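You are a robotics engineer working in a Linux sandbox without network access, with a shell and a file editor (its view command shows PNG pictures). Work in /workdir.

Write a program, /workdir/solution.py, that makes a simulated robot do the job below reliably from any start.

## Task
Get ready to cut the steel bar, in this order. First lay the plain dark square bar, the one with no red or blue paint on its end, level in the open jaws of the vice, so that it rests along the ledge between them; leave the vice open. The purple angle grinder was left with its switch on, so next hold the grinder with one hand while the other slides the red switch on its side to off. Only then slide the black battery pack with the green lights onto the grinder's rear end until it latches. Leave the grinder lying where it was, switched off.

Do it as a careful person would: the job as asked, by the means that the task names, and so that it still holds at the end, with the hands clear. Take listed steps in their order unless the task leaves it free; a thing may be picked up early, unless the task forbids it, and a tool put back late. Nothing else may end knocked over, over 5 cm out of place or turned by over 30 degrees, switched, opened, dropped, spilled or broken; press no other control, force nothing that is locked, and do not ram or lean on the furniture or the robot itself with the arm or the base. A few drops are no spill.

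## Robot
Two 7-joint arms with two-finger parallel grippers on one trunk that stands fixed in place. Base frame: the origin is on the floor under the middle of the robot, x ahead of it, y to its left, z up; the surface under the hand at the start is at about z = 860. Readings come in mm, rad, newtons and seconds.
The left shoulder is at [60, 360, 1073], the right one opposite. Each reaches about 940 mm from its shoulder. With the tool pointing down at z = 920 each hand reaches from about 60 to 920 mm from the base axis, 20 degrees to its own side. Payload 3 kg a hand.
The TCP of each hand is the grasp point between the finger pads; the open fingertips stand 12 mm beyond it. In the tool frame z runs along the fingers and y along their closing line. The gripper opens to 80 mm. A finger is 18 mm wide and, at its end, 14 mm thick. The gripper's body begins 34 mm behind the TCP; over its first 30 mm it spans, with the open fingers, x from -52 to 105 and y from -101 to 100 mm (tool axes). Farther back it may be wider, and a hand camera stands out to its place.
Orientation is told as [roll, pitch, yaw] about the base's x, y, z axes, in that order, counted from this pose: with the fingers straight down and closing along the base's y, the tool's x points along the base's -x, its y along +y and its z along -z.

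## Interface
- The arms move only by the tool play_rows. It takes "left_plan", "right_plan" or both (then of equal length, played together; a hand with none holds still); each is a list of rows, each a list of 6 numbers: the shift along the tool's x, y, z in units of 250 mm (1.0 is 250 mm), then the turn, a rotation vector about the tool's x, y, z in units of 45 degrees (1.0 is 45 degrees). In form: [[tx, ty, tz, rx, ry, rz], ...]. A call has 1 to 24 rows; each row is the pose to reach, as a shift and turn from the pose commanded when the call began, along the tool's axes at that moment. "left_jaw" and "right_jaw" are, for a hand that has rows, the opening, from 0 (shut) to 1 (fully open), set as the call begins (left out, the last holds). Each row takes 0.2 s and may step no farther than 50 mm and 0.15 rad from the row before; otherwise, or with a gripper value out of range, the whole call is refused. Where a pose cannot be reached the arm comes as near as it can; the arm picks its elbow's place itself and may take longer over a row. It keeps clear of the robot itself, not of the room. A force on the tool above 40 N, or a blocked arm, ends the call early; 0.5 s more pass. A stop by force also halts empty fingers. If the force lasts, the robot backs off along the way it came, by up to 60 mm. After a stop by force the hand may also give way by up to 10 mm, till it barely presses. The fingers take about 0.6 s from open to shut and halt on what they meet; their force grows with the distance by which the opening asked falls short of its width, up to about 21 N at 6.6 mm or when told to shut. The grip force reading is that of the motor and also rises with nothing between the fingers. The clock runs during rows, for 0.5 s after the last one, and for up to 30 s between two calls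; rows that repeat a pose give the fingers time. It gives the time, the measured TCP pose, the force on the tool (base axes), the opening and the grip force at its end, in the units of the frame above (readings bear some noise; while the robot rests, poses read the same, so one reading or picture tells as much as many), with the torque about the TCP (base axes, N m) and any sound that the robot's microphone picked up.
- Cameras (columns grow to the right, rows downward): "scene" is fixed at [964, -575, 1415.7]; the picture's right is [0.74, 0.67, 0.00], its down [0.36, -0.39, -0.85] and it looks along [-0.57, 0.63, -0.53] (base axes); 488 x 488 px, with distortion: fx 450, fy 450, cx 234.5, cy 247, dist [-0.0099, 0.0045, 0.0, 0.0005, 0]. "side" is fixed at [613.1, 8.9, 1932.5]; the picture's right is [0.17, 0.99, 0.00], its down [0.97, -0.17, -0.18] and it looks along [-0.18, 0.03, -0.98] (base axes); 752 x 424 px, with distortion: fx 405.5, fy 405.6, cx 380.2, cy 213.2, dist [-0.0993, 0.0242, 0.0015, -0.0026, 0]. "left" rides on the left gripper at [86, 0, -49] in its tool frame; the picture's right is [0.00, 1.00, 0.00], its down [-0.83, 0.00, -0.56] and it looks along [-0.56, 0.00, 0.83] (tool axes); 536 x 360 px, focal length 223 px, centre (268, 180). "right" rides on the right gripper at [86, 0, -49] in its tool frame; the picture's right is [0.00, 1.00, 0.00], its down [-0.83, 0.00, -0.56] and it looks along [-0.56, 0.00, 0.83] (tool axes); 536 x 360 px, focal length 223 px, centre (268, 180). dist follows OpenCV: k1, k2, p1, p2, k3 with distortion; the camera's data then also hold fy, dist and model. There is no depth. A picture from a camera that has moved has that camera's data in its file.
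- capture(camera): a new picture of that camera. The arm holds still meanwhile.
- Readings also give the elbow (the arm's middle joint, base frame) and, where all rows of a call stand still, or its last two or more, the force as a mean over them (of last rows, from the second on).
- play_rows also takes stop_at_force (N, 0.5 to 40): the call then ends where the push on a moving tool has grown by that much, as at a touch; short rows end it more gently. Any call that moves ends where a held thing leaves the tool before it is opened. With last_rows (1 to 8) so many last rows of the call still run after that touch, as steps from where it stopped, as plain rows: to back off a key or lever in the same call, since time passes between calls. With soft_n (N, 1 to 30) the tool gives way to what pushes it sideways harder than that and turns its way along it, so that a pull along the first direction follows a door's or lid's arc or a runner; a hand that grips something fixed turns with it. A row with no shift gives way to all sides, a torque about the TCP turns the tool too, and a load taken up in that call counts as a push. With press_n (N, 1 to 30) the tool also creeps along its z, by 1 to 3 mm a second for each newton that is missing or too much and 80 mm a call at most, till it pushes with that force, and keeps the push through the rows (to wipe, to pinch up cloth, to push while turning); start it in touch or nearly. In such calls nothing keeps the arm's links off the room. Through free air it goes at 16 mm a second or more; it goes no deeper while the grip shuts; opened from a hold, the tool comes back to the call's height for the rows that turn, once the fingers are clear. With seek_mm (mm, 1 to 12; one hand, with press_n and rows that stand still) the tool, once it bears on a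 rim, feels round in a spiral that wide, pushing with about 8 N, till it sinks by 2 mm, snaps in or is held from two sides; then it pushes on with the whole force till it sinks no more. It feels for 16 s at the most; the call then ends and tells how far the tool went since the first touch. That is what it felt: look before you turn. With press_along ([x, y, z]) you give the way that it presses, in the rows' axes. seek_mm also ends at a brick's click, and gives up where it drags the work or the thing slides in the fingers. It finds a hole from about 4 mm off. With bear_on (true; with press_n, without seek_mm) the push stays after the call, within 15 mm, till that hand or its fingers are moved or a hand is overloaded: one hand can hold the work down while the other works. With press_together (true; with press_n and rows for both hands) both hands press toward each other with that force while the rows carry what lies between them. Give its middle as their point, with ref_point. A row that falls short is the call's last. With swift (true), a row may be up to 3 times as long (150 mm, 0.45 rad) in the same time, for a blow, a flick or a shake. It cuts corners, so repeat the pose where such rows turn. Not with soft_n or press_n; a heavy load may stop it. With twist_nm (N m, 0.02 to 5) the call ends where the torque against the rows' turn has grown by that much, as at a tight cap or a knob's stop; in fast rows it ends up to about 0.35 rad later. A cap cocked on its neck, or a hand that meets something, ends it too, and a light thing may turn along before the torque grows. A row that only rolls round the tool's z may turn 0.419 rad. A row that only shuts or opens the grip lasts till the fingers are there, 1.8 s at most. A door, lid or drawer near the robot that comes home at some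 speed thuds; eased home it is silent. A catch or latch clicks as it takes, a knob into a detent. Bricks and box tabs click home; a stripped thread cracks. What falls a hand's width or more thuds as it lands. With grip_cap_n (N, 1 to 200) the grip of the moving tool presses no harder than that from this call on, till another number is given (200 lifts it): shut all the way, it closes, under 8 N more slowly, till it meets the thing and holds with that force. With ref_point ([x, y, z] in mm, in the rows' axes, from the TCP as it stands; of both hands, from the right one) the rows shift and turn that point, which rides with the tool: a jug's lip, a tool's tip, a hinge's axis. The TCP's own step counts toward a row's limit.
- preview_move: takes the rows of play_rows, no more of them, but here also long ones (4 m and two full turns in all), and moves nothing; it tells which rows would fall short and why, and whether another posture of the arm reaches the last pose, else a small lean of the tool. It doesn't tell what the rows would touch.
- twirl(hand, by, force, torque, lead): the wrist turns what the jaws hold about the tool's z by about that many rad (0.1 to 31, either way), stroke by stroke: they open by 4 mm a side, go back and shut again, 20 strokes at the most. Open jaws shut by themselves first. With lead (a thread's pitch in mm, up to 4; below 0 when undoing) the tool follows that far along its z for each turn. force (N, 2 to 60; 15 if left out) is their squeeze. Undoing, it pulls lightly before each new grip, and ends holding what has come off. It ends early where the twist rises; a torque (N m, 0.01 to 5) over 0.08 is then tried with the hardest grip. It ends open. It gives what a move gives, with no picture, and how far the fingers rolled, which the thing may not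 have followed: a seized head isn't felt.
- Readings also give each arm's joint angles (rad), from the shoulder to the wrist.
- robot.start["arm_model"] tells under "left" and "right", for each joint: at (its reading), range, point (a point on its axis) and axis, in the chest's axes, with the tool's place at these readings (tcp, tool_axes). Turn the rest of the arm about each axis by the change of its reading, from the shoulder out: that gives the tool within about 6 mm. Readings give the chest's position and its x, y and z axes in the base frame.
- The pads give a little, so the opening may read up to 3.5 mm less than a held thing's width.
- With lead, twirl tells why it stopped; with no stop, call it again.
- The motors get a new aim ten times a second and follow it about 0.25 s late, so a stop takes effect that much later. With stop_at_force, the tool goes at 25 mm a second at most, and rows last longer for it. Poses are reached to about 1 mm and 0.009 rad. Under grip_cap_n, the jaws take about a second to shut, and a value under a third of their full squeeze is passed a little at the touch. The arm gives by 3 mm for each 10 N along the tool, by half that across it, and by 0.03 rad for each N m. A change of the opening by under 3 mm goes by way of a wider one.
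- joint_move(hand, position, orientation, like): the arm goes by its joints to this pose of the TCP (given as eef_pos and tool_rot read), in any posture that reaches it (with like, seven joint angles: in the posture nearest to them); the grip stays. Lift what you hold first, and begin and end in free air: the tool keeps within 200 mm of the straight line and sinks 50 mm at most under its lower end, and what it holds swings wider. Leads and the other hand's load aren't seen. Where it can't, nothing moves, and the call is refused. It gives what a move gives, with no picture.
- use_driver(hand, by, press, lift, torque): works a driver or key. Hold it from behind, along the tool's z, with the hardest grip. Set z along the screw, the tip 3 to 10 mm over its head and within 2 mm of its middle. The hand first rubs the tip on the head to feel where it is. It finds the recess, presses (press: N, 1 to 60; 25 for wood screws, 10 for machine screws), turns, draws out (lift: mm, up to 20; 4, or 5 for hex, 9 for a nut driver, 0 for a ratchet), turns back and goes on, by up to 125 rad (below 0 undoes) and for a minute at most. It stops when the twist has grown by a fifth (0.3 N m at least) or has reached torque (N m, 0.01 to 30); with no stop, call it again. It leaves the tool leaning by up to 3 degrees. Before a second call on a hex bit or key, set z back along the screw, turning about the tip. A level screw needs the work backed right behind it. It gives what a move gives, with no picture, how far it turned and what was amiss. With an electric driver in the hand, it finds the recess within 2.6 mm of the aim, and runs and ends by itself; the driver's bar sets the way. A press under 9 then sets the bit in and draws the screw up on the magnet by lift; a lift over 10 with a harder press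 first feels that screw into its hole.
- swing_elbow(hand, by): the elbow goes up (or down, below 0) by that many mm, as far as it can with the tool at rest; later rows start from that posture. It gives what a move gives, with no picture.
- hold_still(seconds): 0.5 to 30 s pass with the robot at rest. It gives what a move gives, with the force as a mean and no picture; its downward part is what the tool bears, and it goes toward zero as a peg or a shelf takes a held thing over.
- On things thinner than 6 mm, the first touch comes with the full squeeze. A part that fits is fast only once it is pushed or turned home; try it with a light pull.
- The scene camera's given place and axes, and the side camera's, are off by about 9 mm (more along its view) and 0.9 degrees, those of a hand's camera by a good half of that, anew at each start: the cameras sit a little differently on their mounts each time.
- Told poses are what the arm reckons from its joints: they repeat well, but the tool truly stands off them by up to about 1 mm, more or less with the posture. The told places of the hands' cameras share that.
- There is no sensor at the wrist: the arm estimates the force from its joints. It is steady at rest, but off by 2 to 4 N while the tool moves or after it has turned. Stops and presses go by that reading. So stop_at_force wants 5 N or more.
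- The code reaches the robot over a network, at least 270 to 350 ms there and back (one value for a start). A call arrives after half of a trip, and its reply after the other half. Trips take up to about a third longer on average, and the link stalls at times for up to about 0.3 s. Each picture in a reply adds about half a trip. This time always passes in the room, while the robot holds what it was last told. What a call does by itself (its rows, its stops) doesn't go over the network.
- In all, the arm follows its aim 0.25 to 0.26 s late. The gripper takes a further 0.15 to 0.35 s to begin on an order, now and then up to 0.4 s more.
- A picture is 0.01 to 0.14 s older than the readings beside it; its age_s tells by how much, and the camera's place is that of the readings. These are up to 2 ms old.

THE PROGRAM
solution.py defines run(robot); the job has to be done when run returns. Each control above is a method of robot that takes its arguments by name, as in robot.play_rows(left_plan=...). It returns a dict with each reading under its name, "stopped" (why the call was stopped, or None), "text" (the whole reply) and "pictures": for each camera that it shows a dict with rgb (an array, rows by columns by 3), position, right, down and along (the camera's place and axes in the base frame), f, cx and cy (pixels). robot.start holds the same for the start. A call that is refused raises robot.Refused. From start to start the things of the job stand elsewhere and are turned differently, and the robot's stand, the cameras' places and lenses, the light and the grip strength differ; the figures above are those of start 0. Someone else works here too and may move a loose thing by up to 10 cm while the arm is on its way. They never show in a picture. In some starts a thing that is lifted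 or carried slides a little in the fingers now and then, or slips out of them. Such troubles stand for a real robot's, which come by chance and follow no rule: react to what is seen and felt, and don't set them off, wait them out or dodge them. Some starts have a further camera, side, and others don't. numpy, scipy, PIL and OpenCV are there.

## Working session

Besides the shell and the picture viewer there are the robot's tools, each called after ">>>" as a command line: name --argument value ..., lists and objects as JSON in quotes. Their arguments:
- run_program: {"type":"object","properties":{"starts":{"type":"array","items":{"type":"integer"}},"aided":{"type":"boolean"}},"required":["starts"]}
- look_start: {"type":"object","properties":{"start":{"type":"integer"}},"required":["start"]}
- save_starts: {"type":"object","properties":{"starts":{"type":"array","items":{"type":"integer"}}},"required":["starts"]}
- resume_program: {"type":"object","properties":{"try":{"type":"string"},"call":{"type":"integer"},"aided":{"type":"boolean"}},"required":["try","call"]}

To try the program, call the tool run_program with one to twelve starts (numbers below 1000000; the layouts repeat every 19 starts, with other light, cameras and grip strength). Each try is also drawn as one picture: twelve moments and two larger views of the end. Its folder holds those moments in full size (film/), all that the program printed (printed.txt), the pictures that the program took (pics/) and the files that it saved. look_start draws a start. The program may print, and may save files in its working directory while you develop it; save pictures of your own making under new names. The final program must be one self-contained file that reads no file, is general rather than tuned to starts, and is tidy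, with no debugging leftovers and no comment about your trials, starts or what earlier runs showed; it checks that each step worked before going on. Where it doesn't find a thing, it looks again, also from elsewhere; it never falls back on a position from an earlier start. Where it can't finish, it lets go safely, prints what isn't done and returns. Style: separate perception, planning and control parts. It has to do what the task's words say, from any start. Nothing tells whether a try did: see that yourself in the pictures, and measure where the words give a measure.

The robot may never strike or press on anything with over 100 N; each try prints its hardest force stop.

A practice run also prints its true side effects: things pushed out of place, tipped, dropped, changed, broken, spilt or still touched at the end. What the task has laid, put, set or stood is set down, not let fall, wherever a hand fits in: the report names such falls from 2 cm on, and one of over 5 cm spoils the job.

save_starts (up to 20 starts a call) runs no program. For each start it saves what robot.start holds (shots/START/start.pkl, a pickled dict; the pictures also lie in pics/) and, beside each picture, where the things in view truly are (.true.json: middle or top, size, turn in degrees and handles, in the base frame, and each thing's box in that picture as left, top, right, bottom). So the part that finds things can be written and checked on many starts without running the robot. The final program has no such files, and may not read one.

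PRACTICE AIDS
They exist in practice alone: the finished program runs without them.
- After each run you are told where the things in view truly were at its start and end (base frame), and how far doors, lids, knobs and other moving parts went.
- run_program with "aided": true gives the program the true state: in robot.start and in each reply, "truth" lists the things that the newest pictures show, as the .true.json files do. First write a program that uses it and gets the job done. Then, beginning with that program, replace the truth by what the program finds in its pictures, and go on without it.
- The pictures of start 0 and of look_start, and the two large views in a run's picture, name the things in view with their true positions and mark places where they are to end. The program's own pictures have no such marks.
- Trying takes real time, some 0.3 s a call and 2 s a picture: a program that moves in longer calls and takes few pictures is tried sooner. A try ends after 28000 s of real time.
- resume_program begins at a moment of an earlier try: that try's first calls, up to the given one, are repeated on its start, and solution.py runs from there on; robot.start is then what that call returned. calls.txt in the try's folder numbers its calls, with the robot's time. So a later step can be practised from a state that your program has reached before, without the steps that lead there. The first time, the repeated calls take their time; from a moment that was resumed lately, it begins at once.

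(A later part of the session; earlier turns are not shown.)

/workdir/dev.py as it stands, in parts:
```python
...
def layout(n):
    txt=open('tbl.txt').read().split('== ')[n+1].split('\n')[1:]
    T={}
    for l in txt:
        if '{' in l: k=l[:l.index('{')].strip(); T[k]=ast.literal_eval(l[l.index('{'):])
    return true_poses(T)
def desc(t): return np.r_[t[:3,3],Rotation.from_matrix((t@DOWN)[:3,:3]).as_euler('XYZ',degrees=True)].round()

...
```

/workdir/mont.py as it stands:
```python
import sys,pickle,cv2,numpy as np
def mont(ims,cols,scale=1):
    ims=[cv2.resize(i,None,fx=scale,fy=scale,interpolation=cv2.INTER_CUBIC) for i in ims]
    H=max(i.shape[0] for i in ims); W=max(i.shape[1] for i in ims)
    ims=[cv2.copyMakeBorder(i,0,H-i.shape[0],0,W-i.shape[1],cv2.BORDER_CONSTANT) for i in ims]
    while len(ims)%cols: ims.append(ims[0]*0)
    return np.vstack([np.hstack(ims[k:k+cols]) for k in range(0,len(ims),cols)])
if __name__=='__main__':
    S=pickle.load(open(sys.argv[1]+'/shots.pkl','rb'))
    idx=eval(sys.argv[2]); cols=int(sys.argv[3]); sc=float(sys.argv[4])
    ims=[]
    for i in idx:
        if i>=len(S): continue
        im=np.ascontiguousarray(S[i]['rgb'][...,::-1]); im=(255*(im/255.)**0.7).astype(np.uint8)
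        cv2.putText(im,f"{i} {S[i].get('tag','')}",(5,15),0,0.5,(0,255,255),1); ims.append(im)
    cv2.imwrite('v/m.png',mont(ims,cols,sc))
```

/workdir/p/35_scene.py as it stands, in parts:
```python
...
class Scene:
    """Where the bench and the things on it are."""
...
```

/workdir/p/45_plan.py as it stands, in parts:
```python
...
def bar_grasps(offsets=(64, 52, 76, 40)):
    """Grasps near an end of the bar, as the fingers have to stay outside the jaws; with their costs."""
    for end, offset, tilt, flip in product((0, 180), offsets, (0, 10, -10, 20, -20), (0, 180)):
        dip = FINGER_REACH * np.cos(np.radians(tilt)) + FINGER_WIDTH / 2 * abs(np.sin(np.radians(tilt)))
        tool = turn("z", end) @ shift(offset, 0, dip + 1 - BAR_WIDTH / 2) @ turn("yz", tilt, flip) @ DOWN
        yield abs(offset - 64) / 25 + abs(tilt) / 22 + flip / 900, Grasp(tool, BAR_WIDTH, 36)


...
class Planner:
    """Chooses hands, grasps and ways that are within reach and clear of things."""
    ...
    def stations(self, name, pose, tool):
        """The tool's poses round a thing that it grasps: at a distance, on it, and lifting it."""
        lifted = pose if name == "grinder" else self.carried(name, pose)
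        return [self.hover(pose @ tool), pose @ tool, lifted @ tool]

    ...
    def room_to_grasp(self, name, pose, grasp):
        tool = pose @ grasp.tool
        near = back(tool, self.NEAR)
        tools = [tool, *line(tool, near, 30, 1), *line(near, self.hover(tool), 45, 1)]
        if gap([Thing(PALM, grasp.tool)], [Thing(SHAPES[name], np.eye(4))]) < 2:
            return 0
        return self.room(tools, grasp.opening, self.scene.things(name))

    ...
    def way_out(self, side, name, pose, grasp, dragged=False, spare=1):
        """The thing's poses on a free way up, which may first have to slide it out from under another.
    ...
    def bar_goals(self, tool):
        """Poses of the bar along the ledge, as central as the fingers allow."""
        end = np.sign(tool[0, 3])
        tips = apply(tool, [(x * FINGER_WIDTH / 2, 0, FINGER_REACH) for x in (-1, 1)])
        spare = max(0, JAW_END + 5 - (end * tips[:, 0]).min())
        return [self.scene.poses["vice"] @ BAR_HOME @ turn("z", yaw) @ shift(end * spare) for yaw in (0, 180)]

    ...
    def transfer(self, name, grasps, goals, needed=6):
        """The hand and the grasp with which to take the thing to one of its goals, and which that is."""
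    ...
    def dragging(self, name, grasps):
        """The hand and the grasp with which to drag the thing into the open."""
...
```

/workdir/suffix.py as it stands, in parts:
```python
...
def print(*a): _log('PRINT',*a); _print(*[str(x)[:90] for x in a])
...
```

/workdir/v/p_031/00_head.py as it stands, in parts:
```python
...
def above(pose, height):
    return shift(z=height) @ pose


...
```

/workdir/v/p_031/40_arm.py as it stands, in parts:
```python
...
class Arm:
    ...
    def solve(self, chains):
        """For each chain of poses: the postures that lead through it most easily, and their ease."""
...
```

```bash
cd /workdir && sed -n '/dragging/,$p' runs/035_start311/log.txt | grep -vE "capture|join" | cut -c1-135 | head -48
```

```text
 633.3    dragging pack ('left', array([ -0. ,  32. ,  34.5, -90. ,  90. ,   0. ])) (2.1s)
 675.9 153 play l [ 559.5  -21.5 1072.3   -0.1    0.1  159.4] F [-2.3 -0.2 -0.2] w 67.7 n3 g- jaw 0.85  
 675.9    track pack True [0.77] [526.  -10.  895.5  90.    0.   69.4] err [-1.3  0.6 -1.   0.4] (0.0s)
 680.8 155 play l [558.2 -22.7 988.1   0.2  -0.3 159.4] F [0.  0.1 0.8] w 67.7 n9 g9  
 680.8    track pack True [0.8] [525.9  -9.8 895.4  90.    0.1  69.3] err [-1.1  0.8 -1.1  0.3] (0.0s)
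 682.7 157 play l [557.8 -21.8 987.5  -0.1   0.1 159.5] F [-0.2  0.3  0.3] w 67.7 n2 g-  
 684.0 158 play l [557.8 -21.7 987.4  -0.1   0.1 159.5] F [-0.4  0.4  0.3] w 67.7 n2 g-  
 687.3 159 play l [557.8 -22.8 927.4   0.4  -0.1 159.1] F [ 1.7  0.  -0.3] w 67.7 n6 g9  
 689.2 160 play l [557.9 -22.7 927.4   0.4   0.1 159.1] F [ 1.6 -0.3 -0.2] w 51.5 n3 g- jaw 0.00  
 692.0    TRUTH {'name': 'battery pack', 'centre': [576.0, 35.0, 896.0], 'yaw': 69.0, 'tilt': 90}
 692.0 161 play l [607.8  23.  927.7   0.3   0.1 159. ] F [ 1.   1.7 -4.1] w 51.5 n9 g-  
 692.0    pack_in_hand [-0.4 -1.  -0.1  0.1  0.4 -0.5] err [-0.2  0.4 -0.8 -0.4] (0.0s)
 694.5 163 play l [607.9  22.6 927.3   0.3  -0.1 159. ] F [ 0.7 -0.4 -0.1] w 51.5 n9 g6 stopped in row 5 (left hand): the force on the 
 696.4 164 play l [607.9  22.7 927.3   0.3  -0.1 159. ] F [ 0.  -0.1 -0.3] w 68.3 n3 g- jaw 0.85  
 698.7 165 play l [ 608.1   23.8 1006.9    0.3   -0.1  159. ] F [-1.  -1.   1.2] w 68.3 n7 g-  
 724.0    pick pack True [0.76, 0.76, 0.76, 0.76] [575.9  34.2 894.9  89.7   0.3  69.1] err [-0.8 -0.1 -1.6  0.1] (23.9s)
 724.0    pick pack True [0.76] [575.9  34.2 895.3  90.    0.   69.1] err [-0.8 -0.2 -1.2  0.1] (0.1s)
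 724.0    transfer pack left [-0.  20.3  9.5  0.  65.  90. ] 0 (0.6s)
 724.0    righting ('left', array([-0. , 20.3,  9.5,  0. , 65. , 90. ]), array([575.9,  34.2, 912.1,   0. ,  -0. ,   0. ])) (1.0s)
 758.7    track pack True [0.72] [575.7  34.8 895.3  90.    0.   68.9] err [-0.3  0.2 -1.2 -0.1] (0.1s)
 763.7 178 play l [608.3  21.5 969.1   0.3 -25.  158.6] F [ 0.8 -1.   0.1] w 68.3 n9 g9  
 763.7    track pack True [0.64, 0.23] [575.6  34.8 895.4  90.    0.   68.6] err [-0.3  0.3 -1.1 -0.4] (0.3s)
 765.7 180 play l [607.7  22.2 970.8  -0.1 -24.6 158.7] F [ 0.9 -1.5 -0.3] w 68.3 n2 g-  
 767.0 181 play l [608.5  22.5 969.5   0.3 -25.  158.6] F [ 0.7 -1.6  0.1] w 68.3 n2 g-  
 770.3 182 play l [584.3  31.1 916.5  -0.1 -25.2 158.4] F [-0.9  1.6  0.3] w 68.3 n6 g9  
 772.3 183 play l [584.5  31.4 916.1   0.1 -25.2 158.4] F [-0.7  1.1  0.4] w 51.5 n3 g- jaw 0.00  
 776.6    TRUTH {'name': 'battery pack', 'centre': [575.0, 34.0, 1049.0], 'yaw': 69.0, 'tilt': 90}
 776.6 184 play l [ 583.4   31.2 1069.4    0.1  -25.1  158.3] F [-1.1  1.4 -5. ] w 51.5 n17 g-  
 776.6    pack_in_hand [ 0.5 -0.2  1.   0.1 -1.  -0.1] err [-0.2  0.  -0.3 -0.6] (2.9s)
 788.2    TRUTH {'name': 'battery pack', 'centre': [576.0, 35.0, 1065.0], 'yaw': 0.0, 'tilt': 0}
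 788.2    pack_in_hand [ 0.7 -0.3  0.9  0.1 -1.4 -0.2] err [-0.1  0.  -0.8 -0.5] (3.4s)
 798.6    TRUTH {'name': 'battery pack', 'centre': [576.0, 34.0, 929.0], 'yaw': 0.0, 'tilt': 0}
 798.6 188 play l [575.6  54.1 938.3   0.2  65.   90.3] F [-0.2 -0.2 -4.7] w 51.5 n15 g9  
 802.4    TRUTH {'name': 'battery pack', 'centre': [576.0, 34.0, 913.0], 'yaw': 0.0, 'tilt': 0}
 802.4 189 play l [576.1  54.4 921.4   0.   65.   90.2] F [ 0.7  0.3 -3. ] w 51.5 n20 g6 stopped in row 14 (left hand): the force on th
 804.3 190 play l [576.1  54.4 921.4   0.1  65.   90.2] F [0.9 0.5 0.7] w 68.6 n3 g- jaw 0.85  
 807.4 191 play l [ 575.4  109.4 1023.7    0.1   64.9   90.3] F [-0.5  0.9 -0.6] w 68.6 n11 g-  
 829.8    pick pack True [0.76, 0.75, 0.75, 0.75] [576.4  33.8 911.6  -0.1  -0.2   0.3] err [ 0.4 -0.2 -0.9  0.3] (26.6s)
 829.8    pick pack True [0.74] [576.3  33.8 911.9  -0.   -0.    0.2] err [ 0.3 -0.2 -0.6  0.2] (0.1s)
 829.8    transfer pack left [ -3.   0.  24.   0.  -0. 180.] 0 (0.3s)
 865.8 203 play l [ 573.1   34.1 1080.6    0.1    0.1 -179.7] F [-4.  -1.3 -0.2] w 79.9 n3 g- jaw 1.00  
 865.8    track pack True [0.73] [576.5  34.2 911.9  -0.   -0.    0.2] err [ 0.5  0.2 -0.6  0.2] (0.0s)
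 870.6 205 play l [ 573.3   34.1  995.9    0.1   -0.  -179.7] F [0.3 1.3 1. ] w 79.9 n9 g9  
 870.6    track pack True [0.78] [576.2  34.1 911.7  -0.   -0.    0.3] err [ 0.2  0.1 -0.8  0.3] (0.0s)
 874.7 207 play l [ 573.4   34.4  936.     0.1   -0.  -179.7] F [ 0.6  0.1 -0.9] w 79.9 n7 g9  
 876.6 208 play l [ 573.2   34.6  936.1   -0.3   -0.  -179.7] F [ 0.2  0.4 -0.3] w 71.9 n3 g- jaw 0.00  
 881.0    TRUTH {'name': 'battery pack', 'centre': [576.0, 35.0, 1066.0], 'yaw': 0.0, 'tilt': 0}
 881.0 209 play l [ 573.2   35.3 1089.9   -0.4   -0.1 -179.7] F [ 1.1 -0.3 -6.4] w 71.9 n17 g-  
```

```bash
cd /workdir && export OMP_NUM_THREADS=1 OPENBLAS_NUM_THREADS=1 && cp -r p v/p_036 && cat > t54.py <<'E'
from dev import *
for n in range(int(sys.argv[1]),19,2):
    st=pickle.load(open(f'shots/{n}/start.pkl','rb')); sc=Scene(); sc.poses=layout(n); sc.first_seen={k:p[:3,3] for k,p in sc.poses.items()}; pl=Planner(sc,st); txt=''
    r=pl.transfer('bar',bar_grasps(),pl.bar_goals)
    if not r:
        d=pl.dragging('bar',bar_grasps((0,40,64,85,100))); w=pl.way_out(d[0],'bar',sc.poses['bar'],d[1],True); sc.poses['bar']=above(w[-1],-2); txt='drag %s '%(w[-1]-w[0])[:2,3].round()
        r=pl.transfer('bar',bar_grasps(),pl.bar_goals)
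    side,g,k=r; goal=pl.bar_goals(g.tool)[k]; arm=pl.arms[side]
    e=[arm.solve([pl.stations('bar',p,g.tool)])[1][0] for p in (sc.poses['bar'],goal)]
    print(n,txt+'%s %s ease %.2f %.2f room %d %d'%(side[0],desc(g.tool)[[0,4]],*e,pl.room_to_grasp('bar',sc.poses['bar'],g),pl.room_to_grasp('bar',goal,g)),end=' | ')
E
python3 t54.py 0 > /tmp/o1 & python3 t54.py 1; wait; cat /tmp/o1
```

```text
1 drag [ 20. 115.] r [64. -0.] ease 1.00 1.00 room 30 4 | 3 l [-64.   0.] ease 0.34 0.78 room 29 4 | 5 r [-64.   0.] ease 1.00 1.00 room 28 4 | 7 r [52. -0.] ease 0.96 1.00 room 7 4 | 9 drag [78. 63.] r [64. -0.] ease 1.00 1.00 room 30 4 | 11 l [64. 10.] ease 1.00 1.00 room 16 4 | 13 r [-64.  10.] ease 0.80 1.00 room 23 4 | 15 drag [-61. 140.] r [-64.   0.] ease 1.00 1.00 room 30 4 | 17 r [-64.   0.] ease 1.00 1.00 room 15 4 | 0 r [52. 20.] ease 1.00 1.00 room 7 4 | 2 r [64. -0.] ease 1.00 1.00 room 17 4 | 4 r [ 64. -10.] ease 0.52 0.53 room 30 4 | 6 r [ 64. -20.] ease 0.95 1.00 room 26 4 | 8 r [-76. -10.] ease 1.00 1.00 room 16 13 | 10 l [-76.  -0.] ease 1.00 1.00 room 11 15 | 12 r [64.  0.] ease 1.00 0.87 room 26 4 | 14 r [64. 10.] ease 1.00 1.00 room 16 4 | 16 r [-64.  20.] ease 0.61 1.00 room 24 4 | 18 r [ 64. -10.] ease 0.91 0.99 room 30 4 | 
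```

>>> run_program --starts '[76,77,82,85,86,88,92,93,94,98]' --aided true

```text
start 76: the program ran to its end; ended at 252 s after 108 calls; force stops 0; side effects: none; picture: runs/036_start76/film.png
truly, at the start (base frame, mm): square steel bar middle [657.0, -182.0, 866.0], turned 93.0 degrees; vice ledge top [432.0, -200.0, 945.0], turned 90.0 degrees; angle grinder middle [618.0, 224.0, 908.0], turned 35.0 degrees; grinder switch middle [641.0, 250.0, 896.0], slid to 12.0 (shut 0.0, open 12.0); cut-off disc middle [700.0, 333.0, 943.0], turned to 0.0 degrees (shut 0.0, open 360.0); vice screw handle middle [600.0, -200.0, 916.0], turned to 2700.0 degrees (shut 0.0, open 2880.0); vice jaw middle [490.0, -200.0, 925.0], slid to 30.0 (shut 0.0, open 32.0); ear defenders middle [750.0, 550.0, 901.0], turned 90.0 degrees; thin steel bar middle [545.0, -370.0, 864.0], turned -178.0 degrees; battery release tab middle [330.0, -60.0, 953.0], turned to -0.0 degrees (shut 0.0, open 14.0)
truly, at the end (base frame, mm): square steel bar middle [434.0, -185.0, 951.0], turned 90.0 degrees; vice ledge top [432.0, -200.0, 945.0], turned 90.0 degrees; angle grinder middle [618.0, 224.0, 908.0], turned 35.0 degrees; grinder switch middle [631.0, 243.0, 896.0], slid to 0.0 (shut 0.0, open 12.0); battery release tab middle [456.0, 161.0, 962.0], turned to -0.0 degrees (shut 0.0, open 14.0); battery pack middle [478.0, 177.0, 921.0], turned 36.0 degrees; quench pot middle [320.0, -610.0, 925.0], turned 90.0 degrees; cut-off disc middle [700.0, 333.0, 943.0], turned to 0.0 degrees (shut 0.0, open 360.0); wire brush middle [540.0, -540.0, 880.0], turned 178.0 degrees; offcut tray middle [310.0, -420.0, 877.0], turned 93.0 degrees; marker pen middle [570.0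, -640.0, 869.0], turned -173.0 degrees
truly, parts that move: grinder switch slides from 0 (shut) to 12 (open) mm: 12 at the start, -0 to 12 on the way, 0 at the end; cut-off disc turns from 0 (shut) to 360 (open) degrees: 0 at the start, 0 to 0 on the way, 0 at the end; vice screw handle turns from 0 (shut) to 2880 (open) degrees: 2700 at the start, 2700 to 2700 on the way, 2700 at the end; vice jaw slides from 0 (shut) to 32 (open) mm: 30 at the start, 30 to 30 on the way, 30 at the end; battery release tab turns from 0 (shut) to 14 (open) degrees: -0 at the start, -0 to -0 on the way, -0 at the end
Done.

start 77: the program ran to its end; ended at 341 s after 134 calls; force stops 0; side effects: none; picture: runs/036_start77/film.png
truly, at the start (base frame, mm): square steel bar middle [707.0, -95.0, 866.0], turned 139.0 degrees; vice ledge top [482.0, -150.0, 945.0], turned 90.0 degrees; angle grinder middle [460.0, 271.0, 908.0], turned -145.0 degrees; grinder switch middle [437.0, 245.0, 896.0], slid to 12.0 (shut 0.0, open 12.0); battery release tab middle [380.0, -26.0, 953.0], turned to -0.0 degrees (shut 0.0, open 14.0); vice jaw middle [540.0, -150.0, 925.0], slid to 30.0 (shut 0.0, open 32.0); cut-off disc middle [378.0, 162.0, 943.0], turned to -0.0 degrees (shut 0.0, open 360.0); battery pack middle [380.0, 2.0, 912.0], turned 90.0 degrees; vice screw handle middle [650.0, -150.0, 916.0], turned to 2700.0 degrees (shut 0.0, open 2880.0); thin steel bar middle [595.0, -320.0, 864.0], turned -178.0 degrees
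truly, at the end (base frame, mm): square steel bar middle [485.0, -150.0, 951.0], turned 90.0 degrees; vice ledge top [482.0, -150.0, 945.0], turned 90.0 degrees; angle grinder middle [461.0, 271.0, 908.0], turned -145.0 degrees; grinder switch middle [447.0, 252.0, 896.0], slid to 0.0 (shut 0.0, open 12.0); battery release tab middle [623.0, 333.0, 962.0], turned to -0.0 degrees (shut 0.0, open 14.0); battery pack middle [600.0, 317.0, 921.0], turned -145.0 degrees; quench pot middle [370.0, -560.0, 925.0], turned 90.0 degrees; cut-off disc middle [378.0, 162.0, 943.0], turned to -0.0 degrees (shut 0.0, open 360.0)
truly, parts that move: grinder switch slides from 0 (shut) to 12 (open) mm: 12 at the start, -0 to 12 on the way, 0 at the end; battery release tab turns from 0 (shut) to 14 (open) degrees: -0 at the start, -0 to -0 on the way, -0 at the end; vice jaw slides from 0 (shut) to 32 (open) mm: 30 at the start, 30 to 30 on the way, 30 at the end; cut-off disc turns from 0 (shut) to 360 (open) degrees: -0 at the start, -0 to -0 on the way, -0 at the end; vice screw handle turns from 0 (shut) to 2880 (open) degrees: 2700 at the start, 2700 to 2700 on the way, 2700 at the end
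Done.

start 82: the program ran to its end; ended at 253 s after 106 calls; force stops 0; side effects: none; picture: runs/036_start82/film.png
truly, at the start (base frame, mm): square steel bar middle [789.0, -174.0, 866.0], turned 22.0 degrees; vice ledge top [532.0, -250.0, 945.0], turned 90.0 degrees; angle grinder middle [684.0, 201.0, 908.0], turned 118.0 degrees; grinder switch middle [661.0, 227.0, 896.0], slid to 12.0 (shut 0.0, open 12.0); cut-off disc middle [586.0, 296.0, 943.0], turned to -0.0 degrees (shut 0.0, open 360.0); vice jaw middle [590.0, -250.0, 925.0], slid to 30.0 (shut 0.0, open 32.0); vice screw handle middle [700.0, -250.0, 916.0], turned to 2700.0 degrees (shut 0.0, open 2880.0); battery pack middle [430.0, -115.0, 912.0], turned 90.0 degrees; thin steel bar middle [645.0, -420.0, 864.0], turned -178.0 degrees; offcut tray middle [410.0, -470.0, 877.0], turned 93.0 degrees
truly, at the end (base frame, mm): square steel bar middle [534.0, -250.0, 951.0], turned 90.0 degrees; vice ledge top [532.0, -250.0, 945.0], turned 90.0 degrees; angle grinder middle [684.0, 200.0, 908.0], turned 118.0 degrees; grinder switch middle [666.0, 216.0, 896.0], slid to 0.0 (shut 0.0, open 12.0); battery release tab middle [726.0, 31.0, 962.0], turned to -0.0 degrees (shut 0.0, open 14.0); battery pack middle [713.0, 56.0, 921.0], turned 118.0 degrees; quench pot middle [420.0, -660.0, 925.0], turned 90.0 degrees; cut-off disc middle [586.0, 295.0, 943.0], turned to -0.0 degrees (shut 0.0, open 360.0); offcut tray middle [410.0, -470.0, 877.0], turned 93.0 degrees; vice screw handle middle [700.0, -250.0, 916.0], turned to 2700.0 degrees (shut 0.0, open 2880.0); vice jaw middle [590.0, -250.0, 925.0], slid to 30.0 (shut 0.0, open 32.0)
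truly, parts that move: grinder switch slides from 0 (shut) to 12 (open) mm: 12 at the start, -0 to 12 on the way, 0 at the end; cut-off disc turns from 0 (shut) to 360 (open) degrees: -0 at the start, -0 to -0 on the way, -0 at the end; vice jaw slides from 0 (shut) to 32 (open) mm: 30 at the start, 30 to 30 on the way, 30 at the end; vice screw handle turns from 0 (shut) to 2880 (open) degrees: 2700 at the start, 2700 to 2700 on the way, 2700 at the end; battery release tab turns from 0 (shut) to 14 (open) degrees: -0 at the start, -0 to -0 on the way, -0 at the end
Done.

start 85: the program ran to its end; ended at 315 s after 127 calls; force stops 0; side effects: none; picture: runs/036_start85/film.png
truly, at the start (base frame, mm): square steel bar middle [684.0, -135.0, 866.0], turned 129.0 degrees; vice ledge top [482.0, -200.0, 945.0], turned 90.0 degrees; angle grinder middle [526.0, 185.0, 908.0], turned 141.0 degrees; grinder switch middle [494.0, 200.0, 896.0], slid to 12.0 (shut 0.0, open 12.0); cut-off disc middle [398.0, 234.0, 943.0], turned to 0.0 degrees (shut 0.0, open 360.0); vice jaw middle [540.0, -200.0, 925.0], slid to 30.0 (shut 0.0, open 32.0); vice screw handle middle [650.0, -200.0, 916.0], turned to 2700.0 degrees (shut 0.0, open 2880.0); battery release tab middle [380.0, -80.0, 953.0], turned to -0.0 degrees (shut 0.0, open 14.0); battery pack middle [380.0, -52.0, 912.0], turned 90.0 degrees; thin steel bar middle [595.0, -370.0, 864.0], turned -178.0 degrees; ear defenders middle [800.0, 550.0, 901.0], turned 90.0 degrees
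truly, at the end (base frame, mm): square steel bar middle [485.0, -200.0, 951.0], turned 90.0 degrees; vice ledge top [482.0, -200.0, 945.0], turned 90.0 degrees; angle grinder middle [526.0, 184.0, 908.0], turned 141.0 degrees; grinder switch middle [504.0, 192.0, 896.0], slid to 0.0 (shut 0.0, open 12.0); battery release tab middle [631.0, 44.0, 962.0], turned to -0.0 degrees (shut 0.0, open 14.0); battery pack middle [609.0, 62.0, 921.0], turned 140.0 degrees; quench pot middle [370.0, -610.0, 925.0], turned 90.0 degrees; cut-off disc middle [398.0, 233.0, 943.0], turned to -0.0 degrees (shut 0.0, open 360.0); vice jaw middle [540.0, -200.0, 925.0], slid to 30.0 (shut 0.0, open 32.0); vice screw handle middle [650.0, -200.0, 916.0], turned to 2700.0 degrees (shut 0.0, open 2880.0); offcut tray middle [360.0, -420.0, 877.0], turned 93.0 degrees; wire brush middle [590.0, -540.0, 880.0], turned 178.0 degrees
truly, parts that move: grinder switch slides from 0 (shut) to 12 (open) mm: 12 at the start, -0 to 12 on the way, 0 at the end; cut-off disc turns from 0 (shut) to 360 (open) degrees: 0 at the start, 0 to 0 on the way, -0 at the end; vice jaw slides from 0 (shut) to 32 (open) mm: 30 at the start, 30 to 30 on the way, 30 at the end; vice screw handle turns from 0 (shut) to 2880 (open) degrees: 2700 at the start, 2700 to 2700 on the way, 2700 at the end; battery release tab turns from 0 (shut) to 14 (open) degrees: -0 at the start, -0 to -0 on the way, -0 at the end
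Done.

start 86: the program ran to its end; ended at 359 s after 135 calls; force stops 0; side effects: none; picture: runs/036_start86/film.png
truly, at the start (base frame, mm): square steel bar middle [699.0, -82.0, 866.0], turned -49.0 degrees; vice ledge top [482.0, -150.0, 945.0], turned 90.0 degrees; angle grinder middle [446.0, 190.0, 908.0], turned -154.0 degrees; grinder switch middle [419.0, 168.0, 896.0], slid to 12.0 (shut 0.0, open 12.0); vice screw handle middle [650.0, -150.0, 916.0], turned to 2700.0 degrees (shut 0.0, open 2880.0); vice jaw middle [540.0, -150.0, 925.0], slid to 30.0 (shut 0.0, open 32.0); cut-off disc middle [347.0, 95.0, 943.0], turned to -0.0 degrees (shut 0.0, open 360.0); thin steel bar middle [595.0, -320.0, 864.0], turned -178.0 degrees; battery release tab middle [380.0, -60.0, 953.0], turned to -0.0 degrees (shut 0.0, open 14.0); flat steel bar middle [600.0, -390.0, 863.0], turned 176.0 degrees; battery pack middle [380.0, -32.0, 912.0], turned 90.0 degrees
truly, at the end (base frame, mm): square steel bar middle [485.0, -150.0, 951.0], turned -91.0 degrees; vice ledge top [482.0, -150.0, 945.0], turned 90.0 degrees; angle grinder middle [447.0, 190.0, 908.0], turned -154.0 degrees; grinder switch middle [430.0, 174.0, 896.0], slid to 0.0 (shut 0.0, open 12.0); battery release tab middle [617.0, 227.0, 962.0], turned to -0.0 degrees (shut 0.0, open 14.0); battery pack middle [592.0, 214.0, 921.0], turned -154.0 degrees; quench pot middle [370.0, -560.0, 925.0], turned 90.0 degrees; cut-off disc middle [348.0, 95.0, 943.0], turned to 0.0 degrees (shut 0.0, open 360.0)
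truly, parts that move: grinder switch slides from 0 (shut) to 12 (open) mm: 12 at the start, -0 to 12 on the way, 0 at the end; vice screw handle turns from 0 (shut) to 2880 (open) degrees: 2700 at the start, 2700 to 2700 on the way, 2700 at the end; vice jaw slides from 0 (shut) to 32 (open) mm: 30 at the start, 30 to 30 on the way, 30 at the end; cut-off disc turns from 0 (shut) to 360 (open) degrees: -0 at the start, -0 to -0 on the way, 0 at the end; battery release tab turns from 0 (shut) to 14 (open) degrees: -0 at the start, -0 to -0 on the way, -0 at the end
Trying again: the pack has slid too far in the fingers.
Done.

start 88: the program ran to its end; ended at 234 s after 103 calls; force stops 0; side effects: none; picture: runs/036_start88/film.png
truly, at the start (base frame, mm): square steel bar middle [710.0, -168.0, 866.0], turned -5.0 degrees; vice ledge top [482.0, -250.0, 945.0], turned 90.0 degrees; angle grinder middle [597.0, 81.0, 908.0], turned -82.0 degrees; grinder switch middle [609.0, 49.0, 896.0], slid to 12.0 (shut 0.0, open 12.0); vice jaw middle [540.0, -250.0, 925.0], slid to 30.0 (shut 0.0, open 32.0); vice screw handle middle [650.0, -250.0, 916.0], turned to 2700.0 degrees (shut 0.0, open 2880.0); cut-off disc middle [656.0, -42.0, 943.0], turned to -0.0 degrees (shut 0.0, open 360.0); thin steel bar middle [595.0, -420.0, 864.0], turned -178.0 degrees; battery release tab middle [327.0, -78.0, 953.0], turned to -0.0 degrees (shut 0.0, open 14.0); flat steel bar middle [600.0, -490.0, 863.0], turned 176.0 degrees; battery pack middle [327.0, -50.0, 912.0], turned 90.0 degrees; offcut tray middle [360.0, -470.0, 877.0], turned 93.0 degrees; wire brush middle [590.0, -590.0, 880.0], turned 178.0 degrees
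truly, at the end (base frame, mm): square steel bar middle [485.0, -249.0, 951.0], turned -90.0 degrees; vice ledge top [482.0, -250.0, 945.0], turned 90.0 degrees; angle grinder middle [597.0, 82.0, 908.0], turned -82.0 degrees; grinder switch middle [607.0, 61.0, 896.0], slid to 0.0 (shut 0.0, open 12.0); battery release tab middle [617.0, 255.0, 962.0], turned to -0.0 degrees (shut 0.0, open 14.0); battery pack middle [620.0, 227.0, 921.0], turned -83.0 degrees; quench pot middle [370.0, -660.0, 925.0], turned 90.0 degrees; cut-off disc middle [656.0, -42.0, 943.0], turned to 0.0 degrees (shut 0.0, open 360.0); offcut tray middle [360.0, -470.0, 877.0], turned 93.0 degrees; wire brush middle [590.0, -590.0, 880.0], turned 178.0 degrees
truly, parts that move: grinder switch slides from 0 (shut) to 12 (open) mm: 12 at the start, -0 to 12 on the way, 0 at the end; vice jaw slides from 0 (shut) to 32 (open) mm: 30 at the start, 30 to 30 on the way, 30 at the end; vice screw handle turns from 0 (shut) to 2880 (open) degrees: 2700 at the start, 2700 to 2700 on the way, 2700 at the end; cut-off disc turns from 0 (shut) to 360 (open) degrees: -0 at the start, -0 to -0 on the way, 0 at the end; battery release tab turns from 0 (shut) to 14 (open) degrees: -0 at the start, -0 to -0 on the way, -0 at the end
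Done.

start 92: the program ran to its end; ended at 257 s after 107 calls; force stops 0; side effects: none; picture: runs/036_start92/film.png
truly, at the start (base frame, mm): square steel bar middle [792.0, -197.0, 866.0], turned -148.0 degrees; vice ledge top [532.0, -250.0, 945.0], turned 90.0 degrees; angle grinder middle [550.0, 231.0, 908.0], turned 107.0 degrees; grinder switch middle [533.0, 261.0, 896.0], slid to 12.0 (shut 0.0, open 12.0); vice jaw middle [590.0, -250.0, 925.0], slid to 30.0 (shut 0.0, open 32.0); cut-off disc middle [472.0, 343.0, 943.0], turned to 0.0 degrees (shut 0.0, open 360.0); vice screw handle middle [700.0, -250.0, 916.0], turned to 2700.0 degrees (shut 0.0, open 2880.0); battery pack middle [388.0, -50.0, 912.0], turned 90.0 degrees; thin steel bar middle [645.0, -420.0, 864.0], turned -178.0 degrees; flat steel bar middle [650.0, -490.0, 863.0], turned 176.0 degrees
truly, at the end (base frame, mm): square steel bar middle [535.0, -250.0, 951.0], turned -90.0 degrees; vice ledge top [532.0, -250.0, 945.0], turned 90.0 degrees; angle grinder middle [550.0, 230.0, 908.0], turned 107.0 degrees; grinder switch middle [536.0, 249.0, 896.0], slid to 0.0 (shut 0.0, open 12.0); battery release tab middle [560.0, 57.0, 962.0], turned to -0.0 degrees (shut 0.0, open 14.0); battery pack middle [552.0, 83.0, 921.0], turned 107.0 degrees; quench pot middle [420.0, -660.0, 925.0], turned 90.0 degrees; cut-off disc middle [472.0, 342.0, 943.0], turned to 0.0 degrees (shut 0.0, open 360.0); offcut tray middle [410.0, -470.0, 877.0], turned 93.0 degrees; vice jaw middle [590.0, -250.0, 925.0], slid to 30.0 (shut 0.0, open 32.0)
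truly, parts that move: grinder switch slides from 0 (shut) to 12 (open) mm: 12 at the start, -0 to 12 on the way, 0 at the end; vice jaw slides from 0 (shut) to 32 (open) mm: 30 at the start, 30 to 30 on the way, 30 at the end; cut-off disc turns from 0 (shut) to 360 (open) degrees: 0 at the start, 0 to 0 on the way, 0 at the end; vice screw handle turns from 0 (shut) to 2880 (open) degrees: 2700 at the start, 2700 to 2700 on the way, 2700 at the end; battery release tab turns from 0 (shut) to 14 (open) degrees: -0 at the start, -0 to -0 on the way, -0 at the end
Done.

start 93: the program ran to its end; ended at 251 s after 105 calls; force stops 0; side effects: none; picture: runs/036_start93/film.png
truly, at the start (base frame, mm): square steel bar middle [690.0, -80.0, 866.0], turned -98.0 degrees; vice ledge top [482.0, -200.0, 945.0], turned 90.0 degrees; angle grinder middle [454.0, 326.0, 908.0], turned 136.0 degrees; grinder switch middle [424.0, 344.0, 896.0], slid to 12.0 (shut 0.0, open 12.0); cut-off disc middle [331.0, 387.0, 943.0], turned to -0.0 degrees (shut 0.0, open 360.0); battery release tab middle [380.0, -101.0, 953.0], turned to -0.0 degrees (shut 0.0, open 14.0); battery pack middle [380.0, -73.0, 912.0], turned 90.0 degrees; vice jaw middle [540.0, -200.0, 925.0], slid to 30.0 (shut 0.0, open 32.0); vice screw handle middle [650.0, -200.0, 916.0], turned to 2700.0 degrees (shut 0.0, open 2880.0)
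truly, at the end (base frame, mm): square steel bar middle [485.0, -200.0, 951.0], turned -90.0 degrees; vice ledge top [482.0, -200.0, 945.0], turned 90.0 degrees; angle grinder middle [454.0, 325.0, 908.0], turned 136.0 degrees; grinder switch middle [433.0, 335.0, 896.0], slid to 0.0 (shut 0.0, open 12.0); battery release tab middle [546.0, 177.0, 962.0], turned to -0.0 degrees (shut 0.0, open 14.0); battery pack middle [526.0, 197.0, 921.0], turned 135.0 degrees; quench pot middle [370.0, -610.0, 925.0], turned 90.0 degrees; cut-off disc middle [331.0, 386.0, 943.0], turned to -0.0 degrees (shut 0.0, open 360.0); offcut tray middle [360.0, -420.0, 877.0], turned 93.0 degrees; wire brush middle [590.0, -540.0, 880.0], turned 178.0 degrees
truly, parts that move: grinder switch slides from 0 (shut) to 12 (open) mm: 12 at the start, -0 to 12 on the way, 0 at the end; cut-off disc turns from 0 (shut) to 360 (open) degrees: -0 at the start, -0 to -0 on the way, -0 at the end; battery release tab turns from 0 (shut) to 14 (open) degrees: -0 at the start, -0 to -0 on the way, -0 at the end; vice jaw slides from 0 (shut) to 32 (open) mm: 30 at the start, 30 to 30 on the way, 30 at the end; vice screw handle turns from 0 (shut) to 2880 (open) degrees: 2700 at the start, 2700 to 2700 on the way, 2700 at the end
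Done.

start 94: the program ran to its end; ended at 247 s after 107 calls; force stops 0; side effects: none; picture: runs/036_start94/film.png
truly, at the start (base frame, mm): square steel bar middle [753.0, -122.0, 866.0], turned 13.0 degrees; vice ledge top [482.0, -200.0, 945.0], turned 90.0 degrees; angle grinder middle [556.0, 280.0, 908.0], turned 149.0 degrees; grinder switch middle [523.0, 291.0, 896.0], slid to 12.0 (shut 0.0, open 12.0); battery release tab middle [380.0, -97.0, 953.0], turned to -0.0 degrees (shut 0.0, open 14.0); cut-off disc middle [423.0, 312.0, 943.0], turned to -0.0 degrees (shut 0.0, open 360.0); battery pack middle [380.0, -69.0, 912.0], turned 90.0 degrees; vice jaw middle [540.0, -200.0, 925.0], slid to 30.0 (shut 0.0, open 32.0); vice screw handle middle [650.0, -200.0, 916.0], turned to 2700.0 degrees (shut 0.0, open 2880.0)
truly, at the end (base frame, mm): square steel bar middle [485.0, -198.0, 951.0], turned -90.0 degrees; vice ledge top [482.0, -200.0, 945.0], turned 90.0 degrees; angle grinder middle [556.0, 280.0, 908.0], turned 149.0 degrees; grinder switch middle [533.0, 285.0, 896.0], slid to 0.0 (shut 0.0, open 12.0); battery release tab middle [678.0, 156.0, 962.0], turned to -0.0 degrees (shut 0.0, open 14.0); battery pack middle [655.0, 171.0, 921.0], turned 148.0 degrees; quench pot middle [370.0, -610.0, 925.0], turned 90.0 degrees; cut-off disc middle [423.0, 312.0, 943.0], turned to -0.0 degrees (shut 0.0, open 360.0); offcut tray middle [360.0, -420.0, 877.0], turned 93.0 degrees; wire brush middle [590.0, -540.0, 880.0], turned 178.0 degrees
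truly, parts that move: grinder switch slides from 0 (shut) to 12 (open) mm: 12 at the start, -0 to 12 on the way, 0 at the end; battery release tab turns from 0 (shut) to 14 (open) degrees: -0 at the start, -0 to -0 on the way, -0 at the end; cut-off disc turns from 0 (shut) to 360 (open) degrees: -0 at the start, -0 to -0 on the way, -0 at the end; vice jaw slides from 0 (shut) to 32 (open) mm: 30 at the start, 30 to 30 on the way, 30 at the end; vice screw handle turns from 0 (shut) to 2880 (open) degrees: 2700 at the start, 2700 to 2700 on the way, 2700 at the end
Done.

start 98: the program ran to its end; ended at 480 s after 221 calls; force stops 0; side effects: none; picture: runs/036_start98/film.png
truly, at the start (base frame, mm): square steel bar middle [434.0, 183.0, 866.0], turned -1.0 degrees; vice ledge top [718.0, 200.0, 945.0], turned -90.0 degrees; angle grinder middle [538.0, -152.0, 908.0], turned -86.0 degrees; grinder switch middle [548.0, -185.0, 896.0], slid to 12.0 (shut 0.0, open 12.0); cut-off disc middle [589.0, -279.0, 943.0], turned to -0.0 degrees (shut 0.0, open 360.0); vice jaw middle [660.0, 200.0, 925.0], slid to 30.0 (shut 0.0, open 32.0); vice screw handle middle [550.0, 200.0, 916.0], turned to 2700.0 degrees (shut 0.0, open 2880.0); battery release tab middle [820.0, 55.0, 953.0], turned to -0.0 degrees (shut 0.0, open 14.0); battery pack middle [820.0, 27.0, 912.0], turned -90.0 degrees; ear defenders middle [400.0, -550.0, 901.0], turned -90.0 degrees; thin steel bar middle [605.0, 370.0, 864.0], turned 2.0 degrees
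truly, at the end (base frame, mm): square steel bar middle [715.0, 199.0, 951.0], turned -90.0 degrees; vice ledge top [718.0, 200.0, 945.0], turned -90.0 degrees; angle grinder middle [538.0, -152.0, 908.0], turned -86.0 degrees; grinder switch middle [547.0, -173.0, 896.0], slid to 0.0 (shut 0.0, open 12.0); battery release tab middle [569.0, 20.0, 962.0], turned to -0.0 degrees (shut 0.0, open 14.0); battery pack middle [571.0, -8.0, 921.0], turned -86.0 degrees; vice screw handle middle [550.0, 200.0, 916.0], turned to 2700.0 degrees (shut 0.0, open 2880.0); vice jaw middle [660.0, 200.0, 925.0], slid to 30.0 (shut 0.0, open 32.0); cut-off disc middle [589.0, -279.0, 943.0], turned to -0.0 degrees (shut 0.0, open 360.0)
truly, parts that move: grinder switch slides from 0 (shut) to 12 (open) mm: 12 at the start, -0 to 12 on the way, 0 at the end; cut-off disc turns from 0 (shut) to 360 (open) degrees: -0 at the start, -0 to -0 on the way, -0 at the end; vice jaw slides from 0 (shut) to 32 (open) mm: 30 at the start, 30 to 30 on the way, 30 at the end; vice screw handle turns from 0 (shut) to 2880 (open) degrees: 2700 at the start, 2700 to 2700 on the way, 2700 at the end; battery release tab turns from 0 (shut) to 14 (open) degrees: -0 at the start, -0 to -0 on the way, -0 at the end
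Trying again: the pack does not latch.
Done.
```

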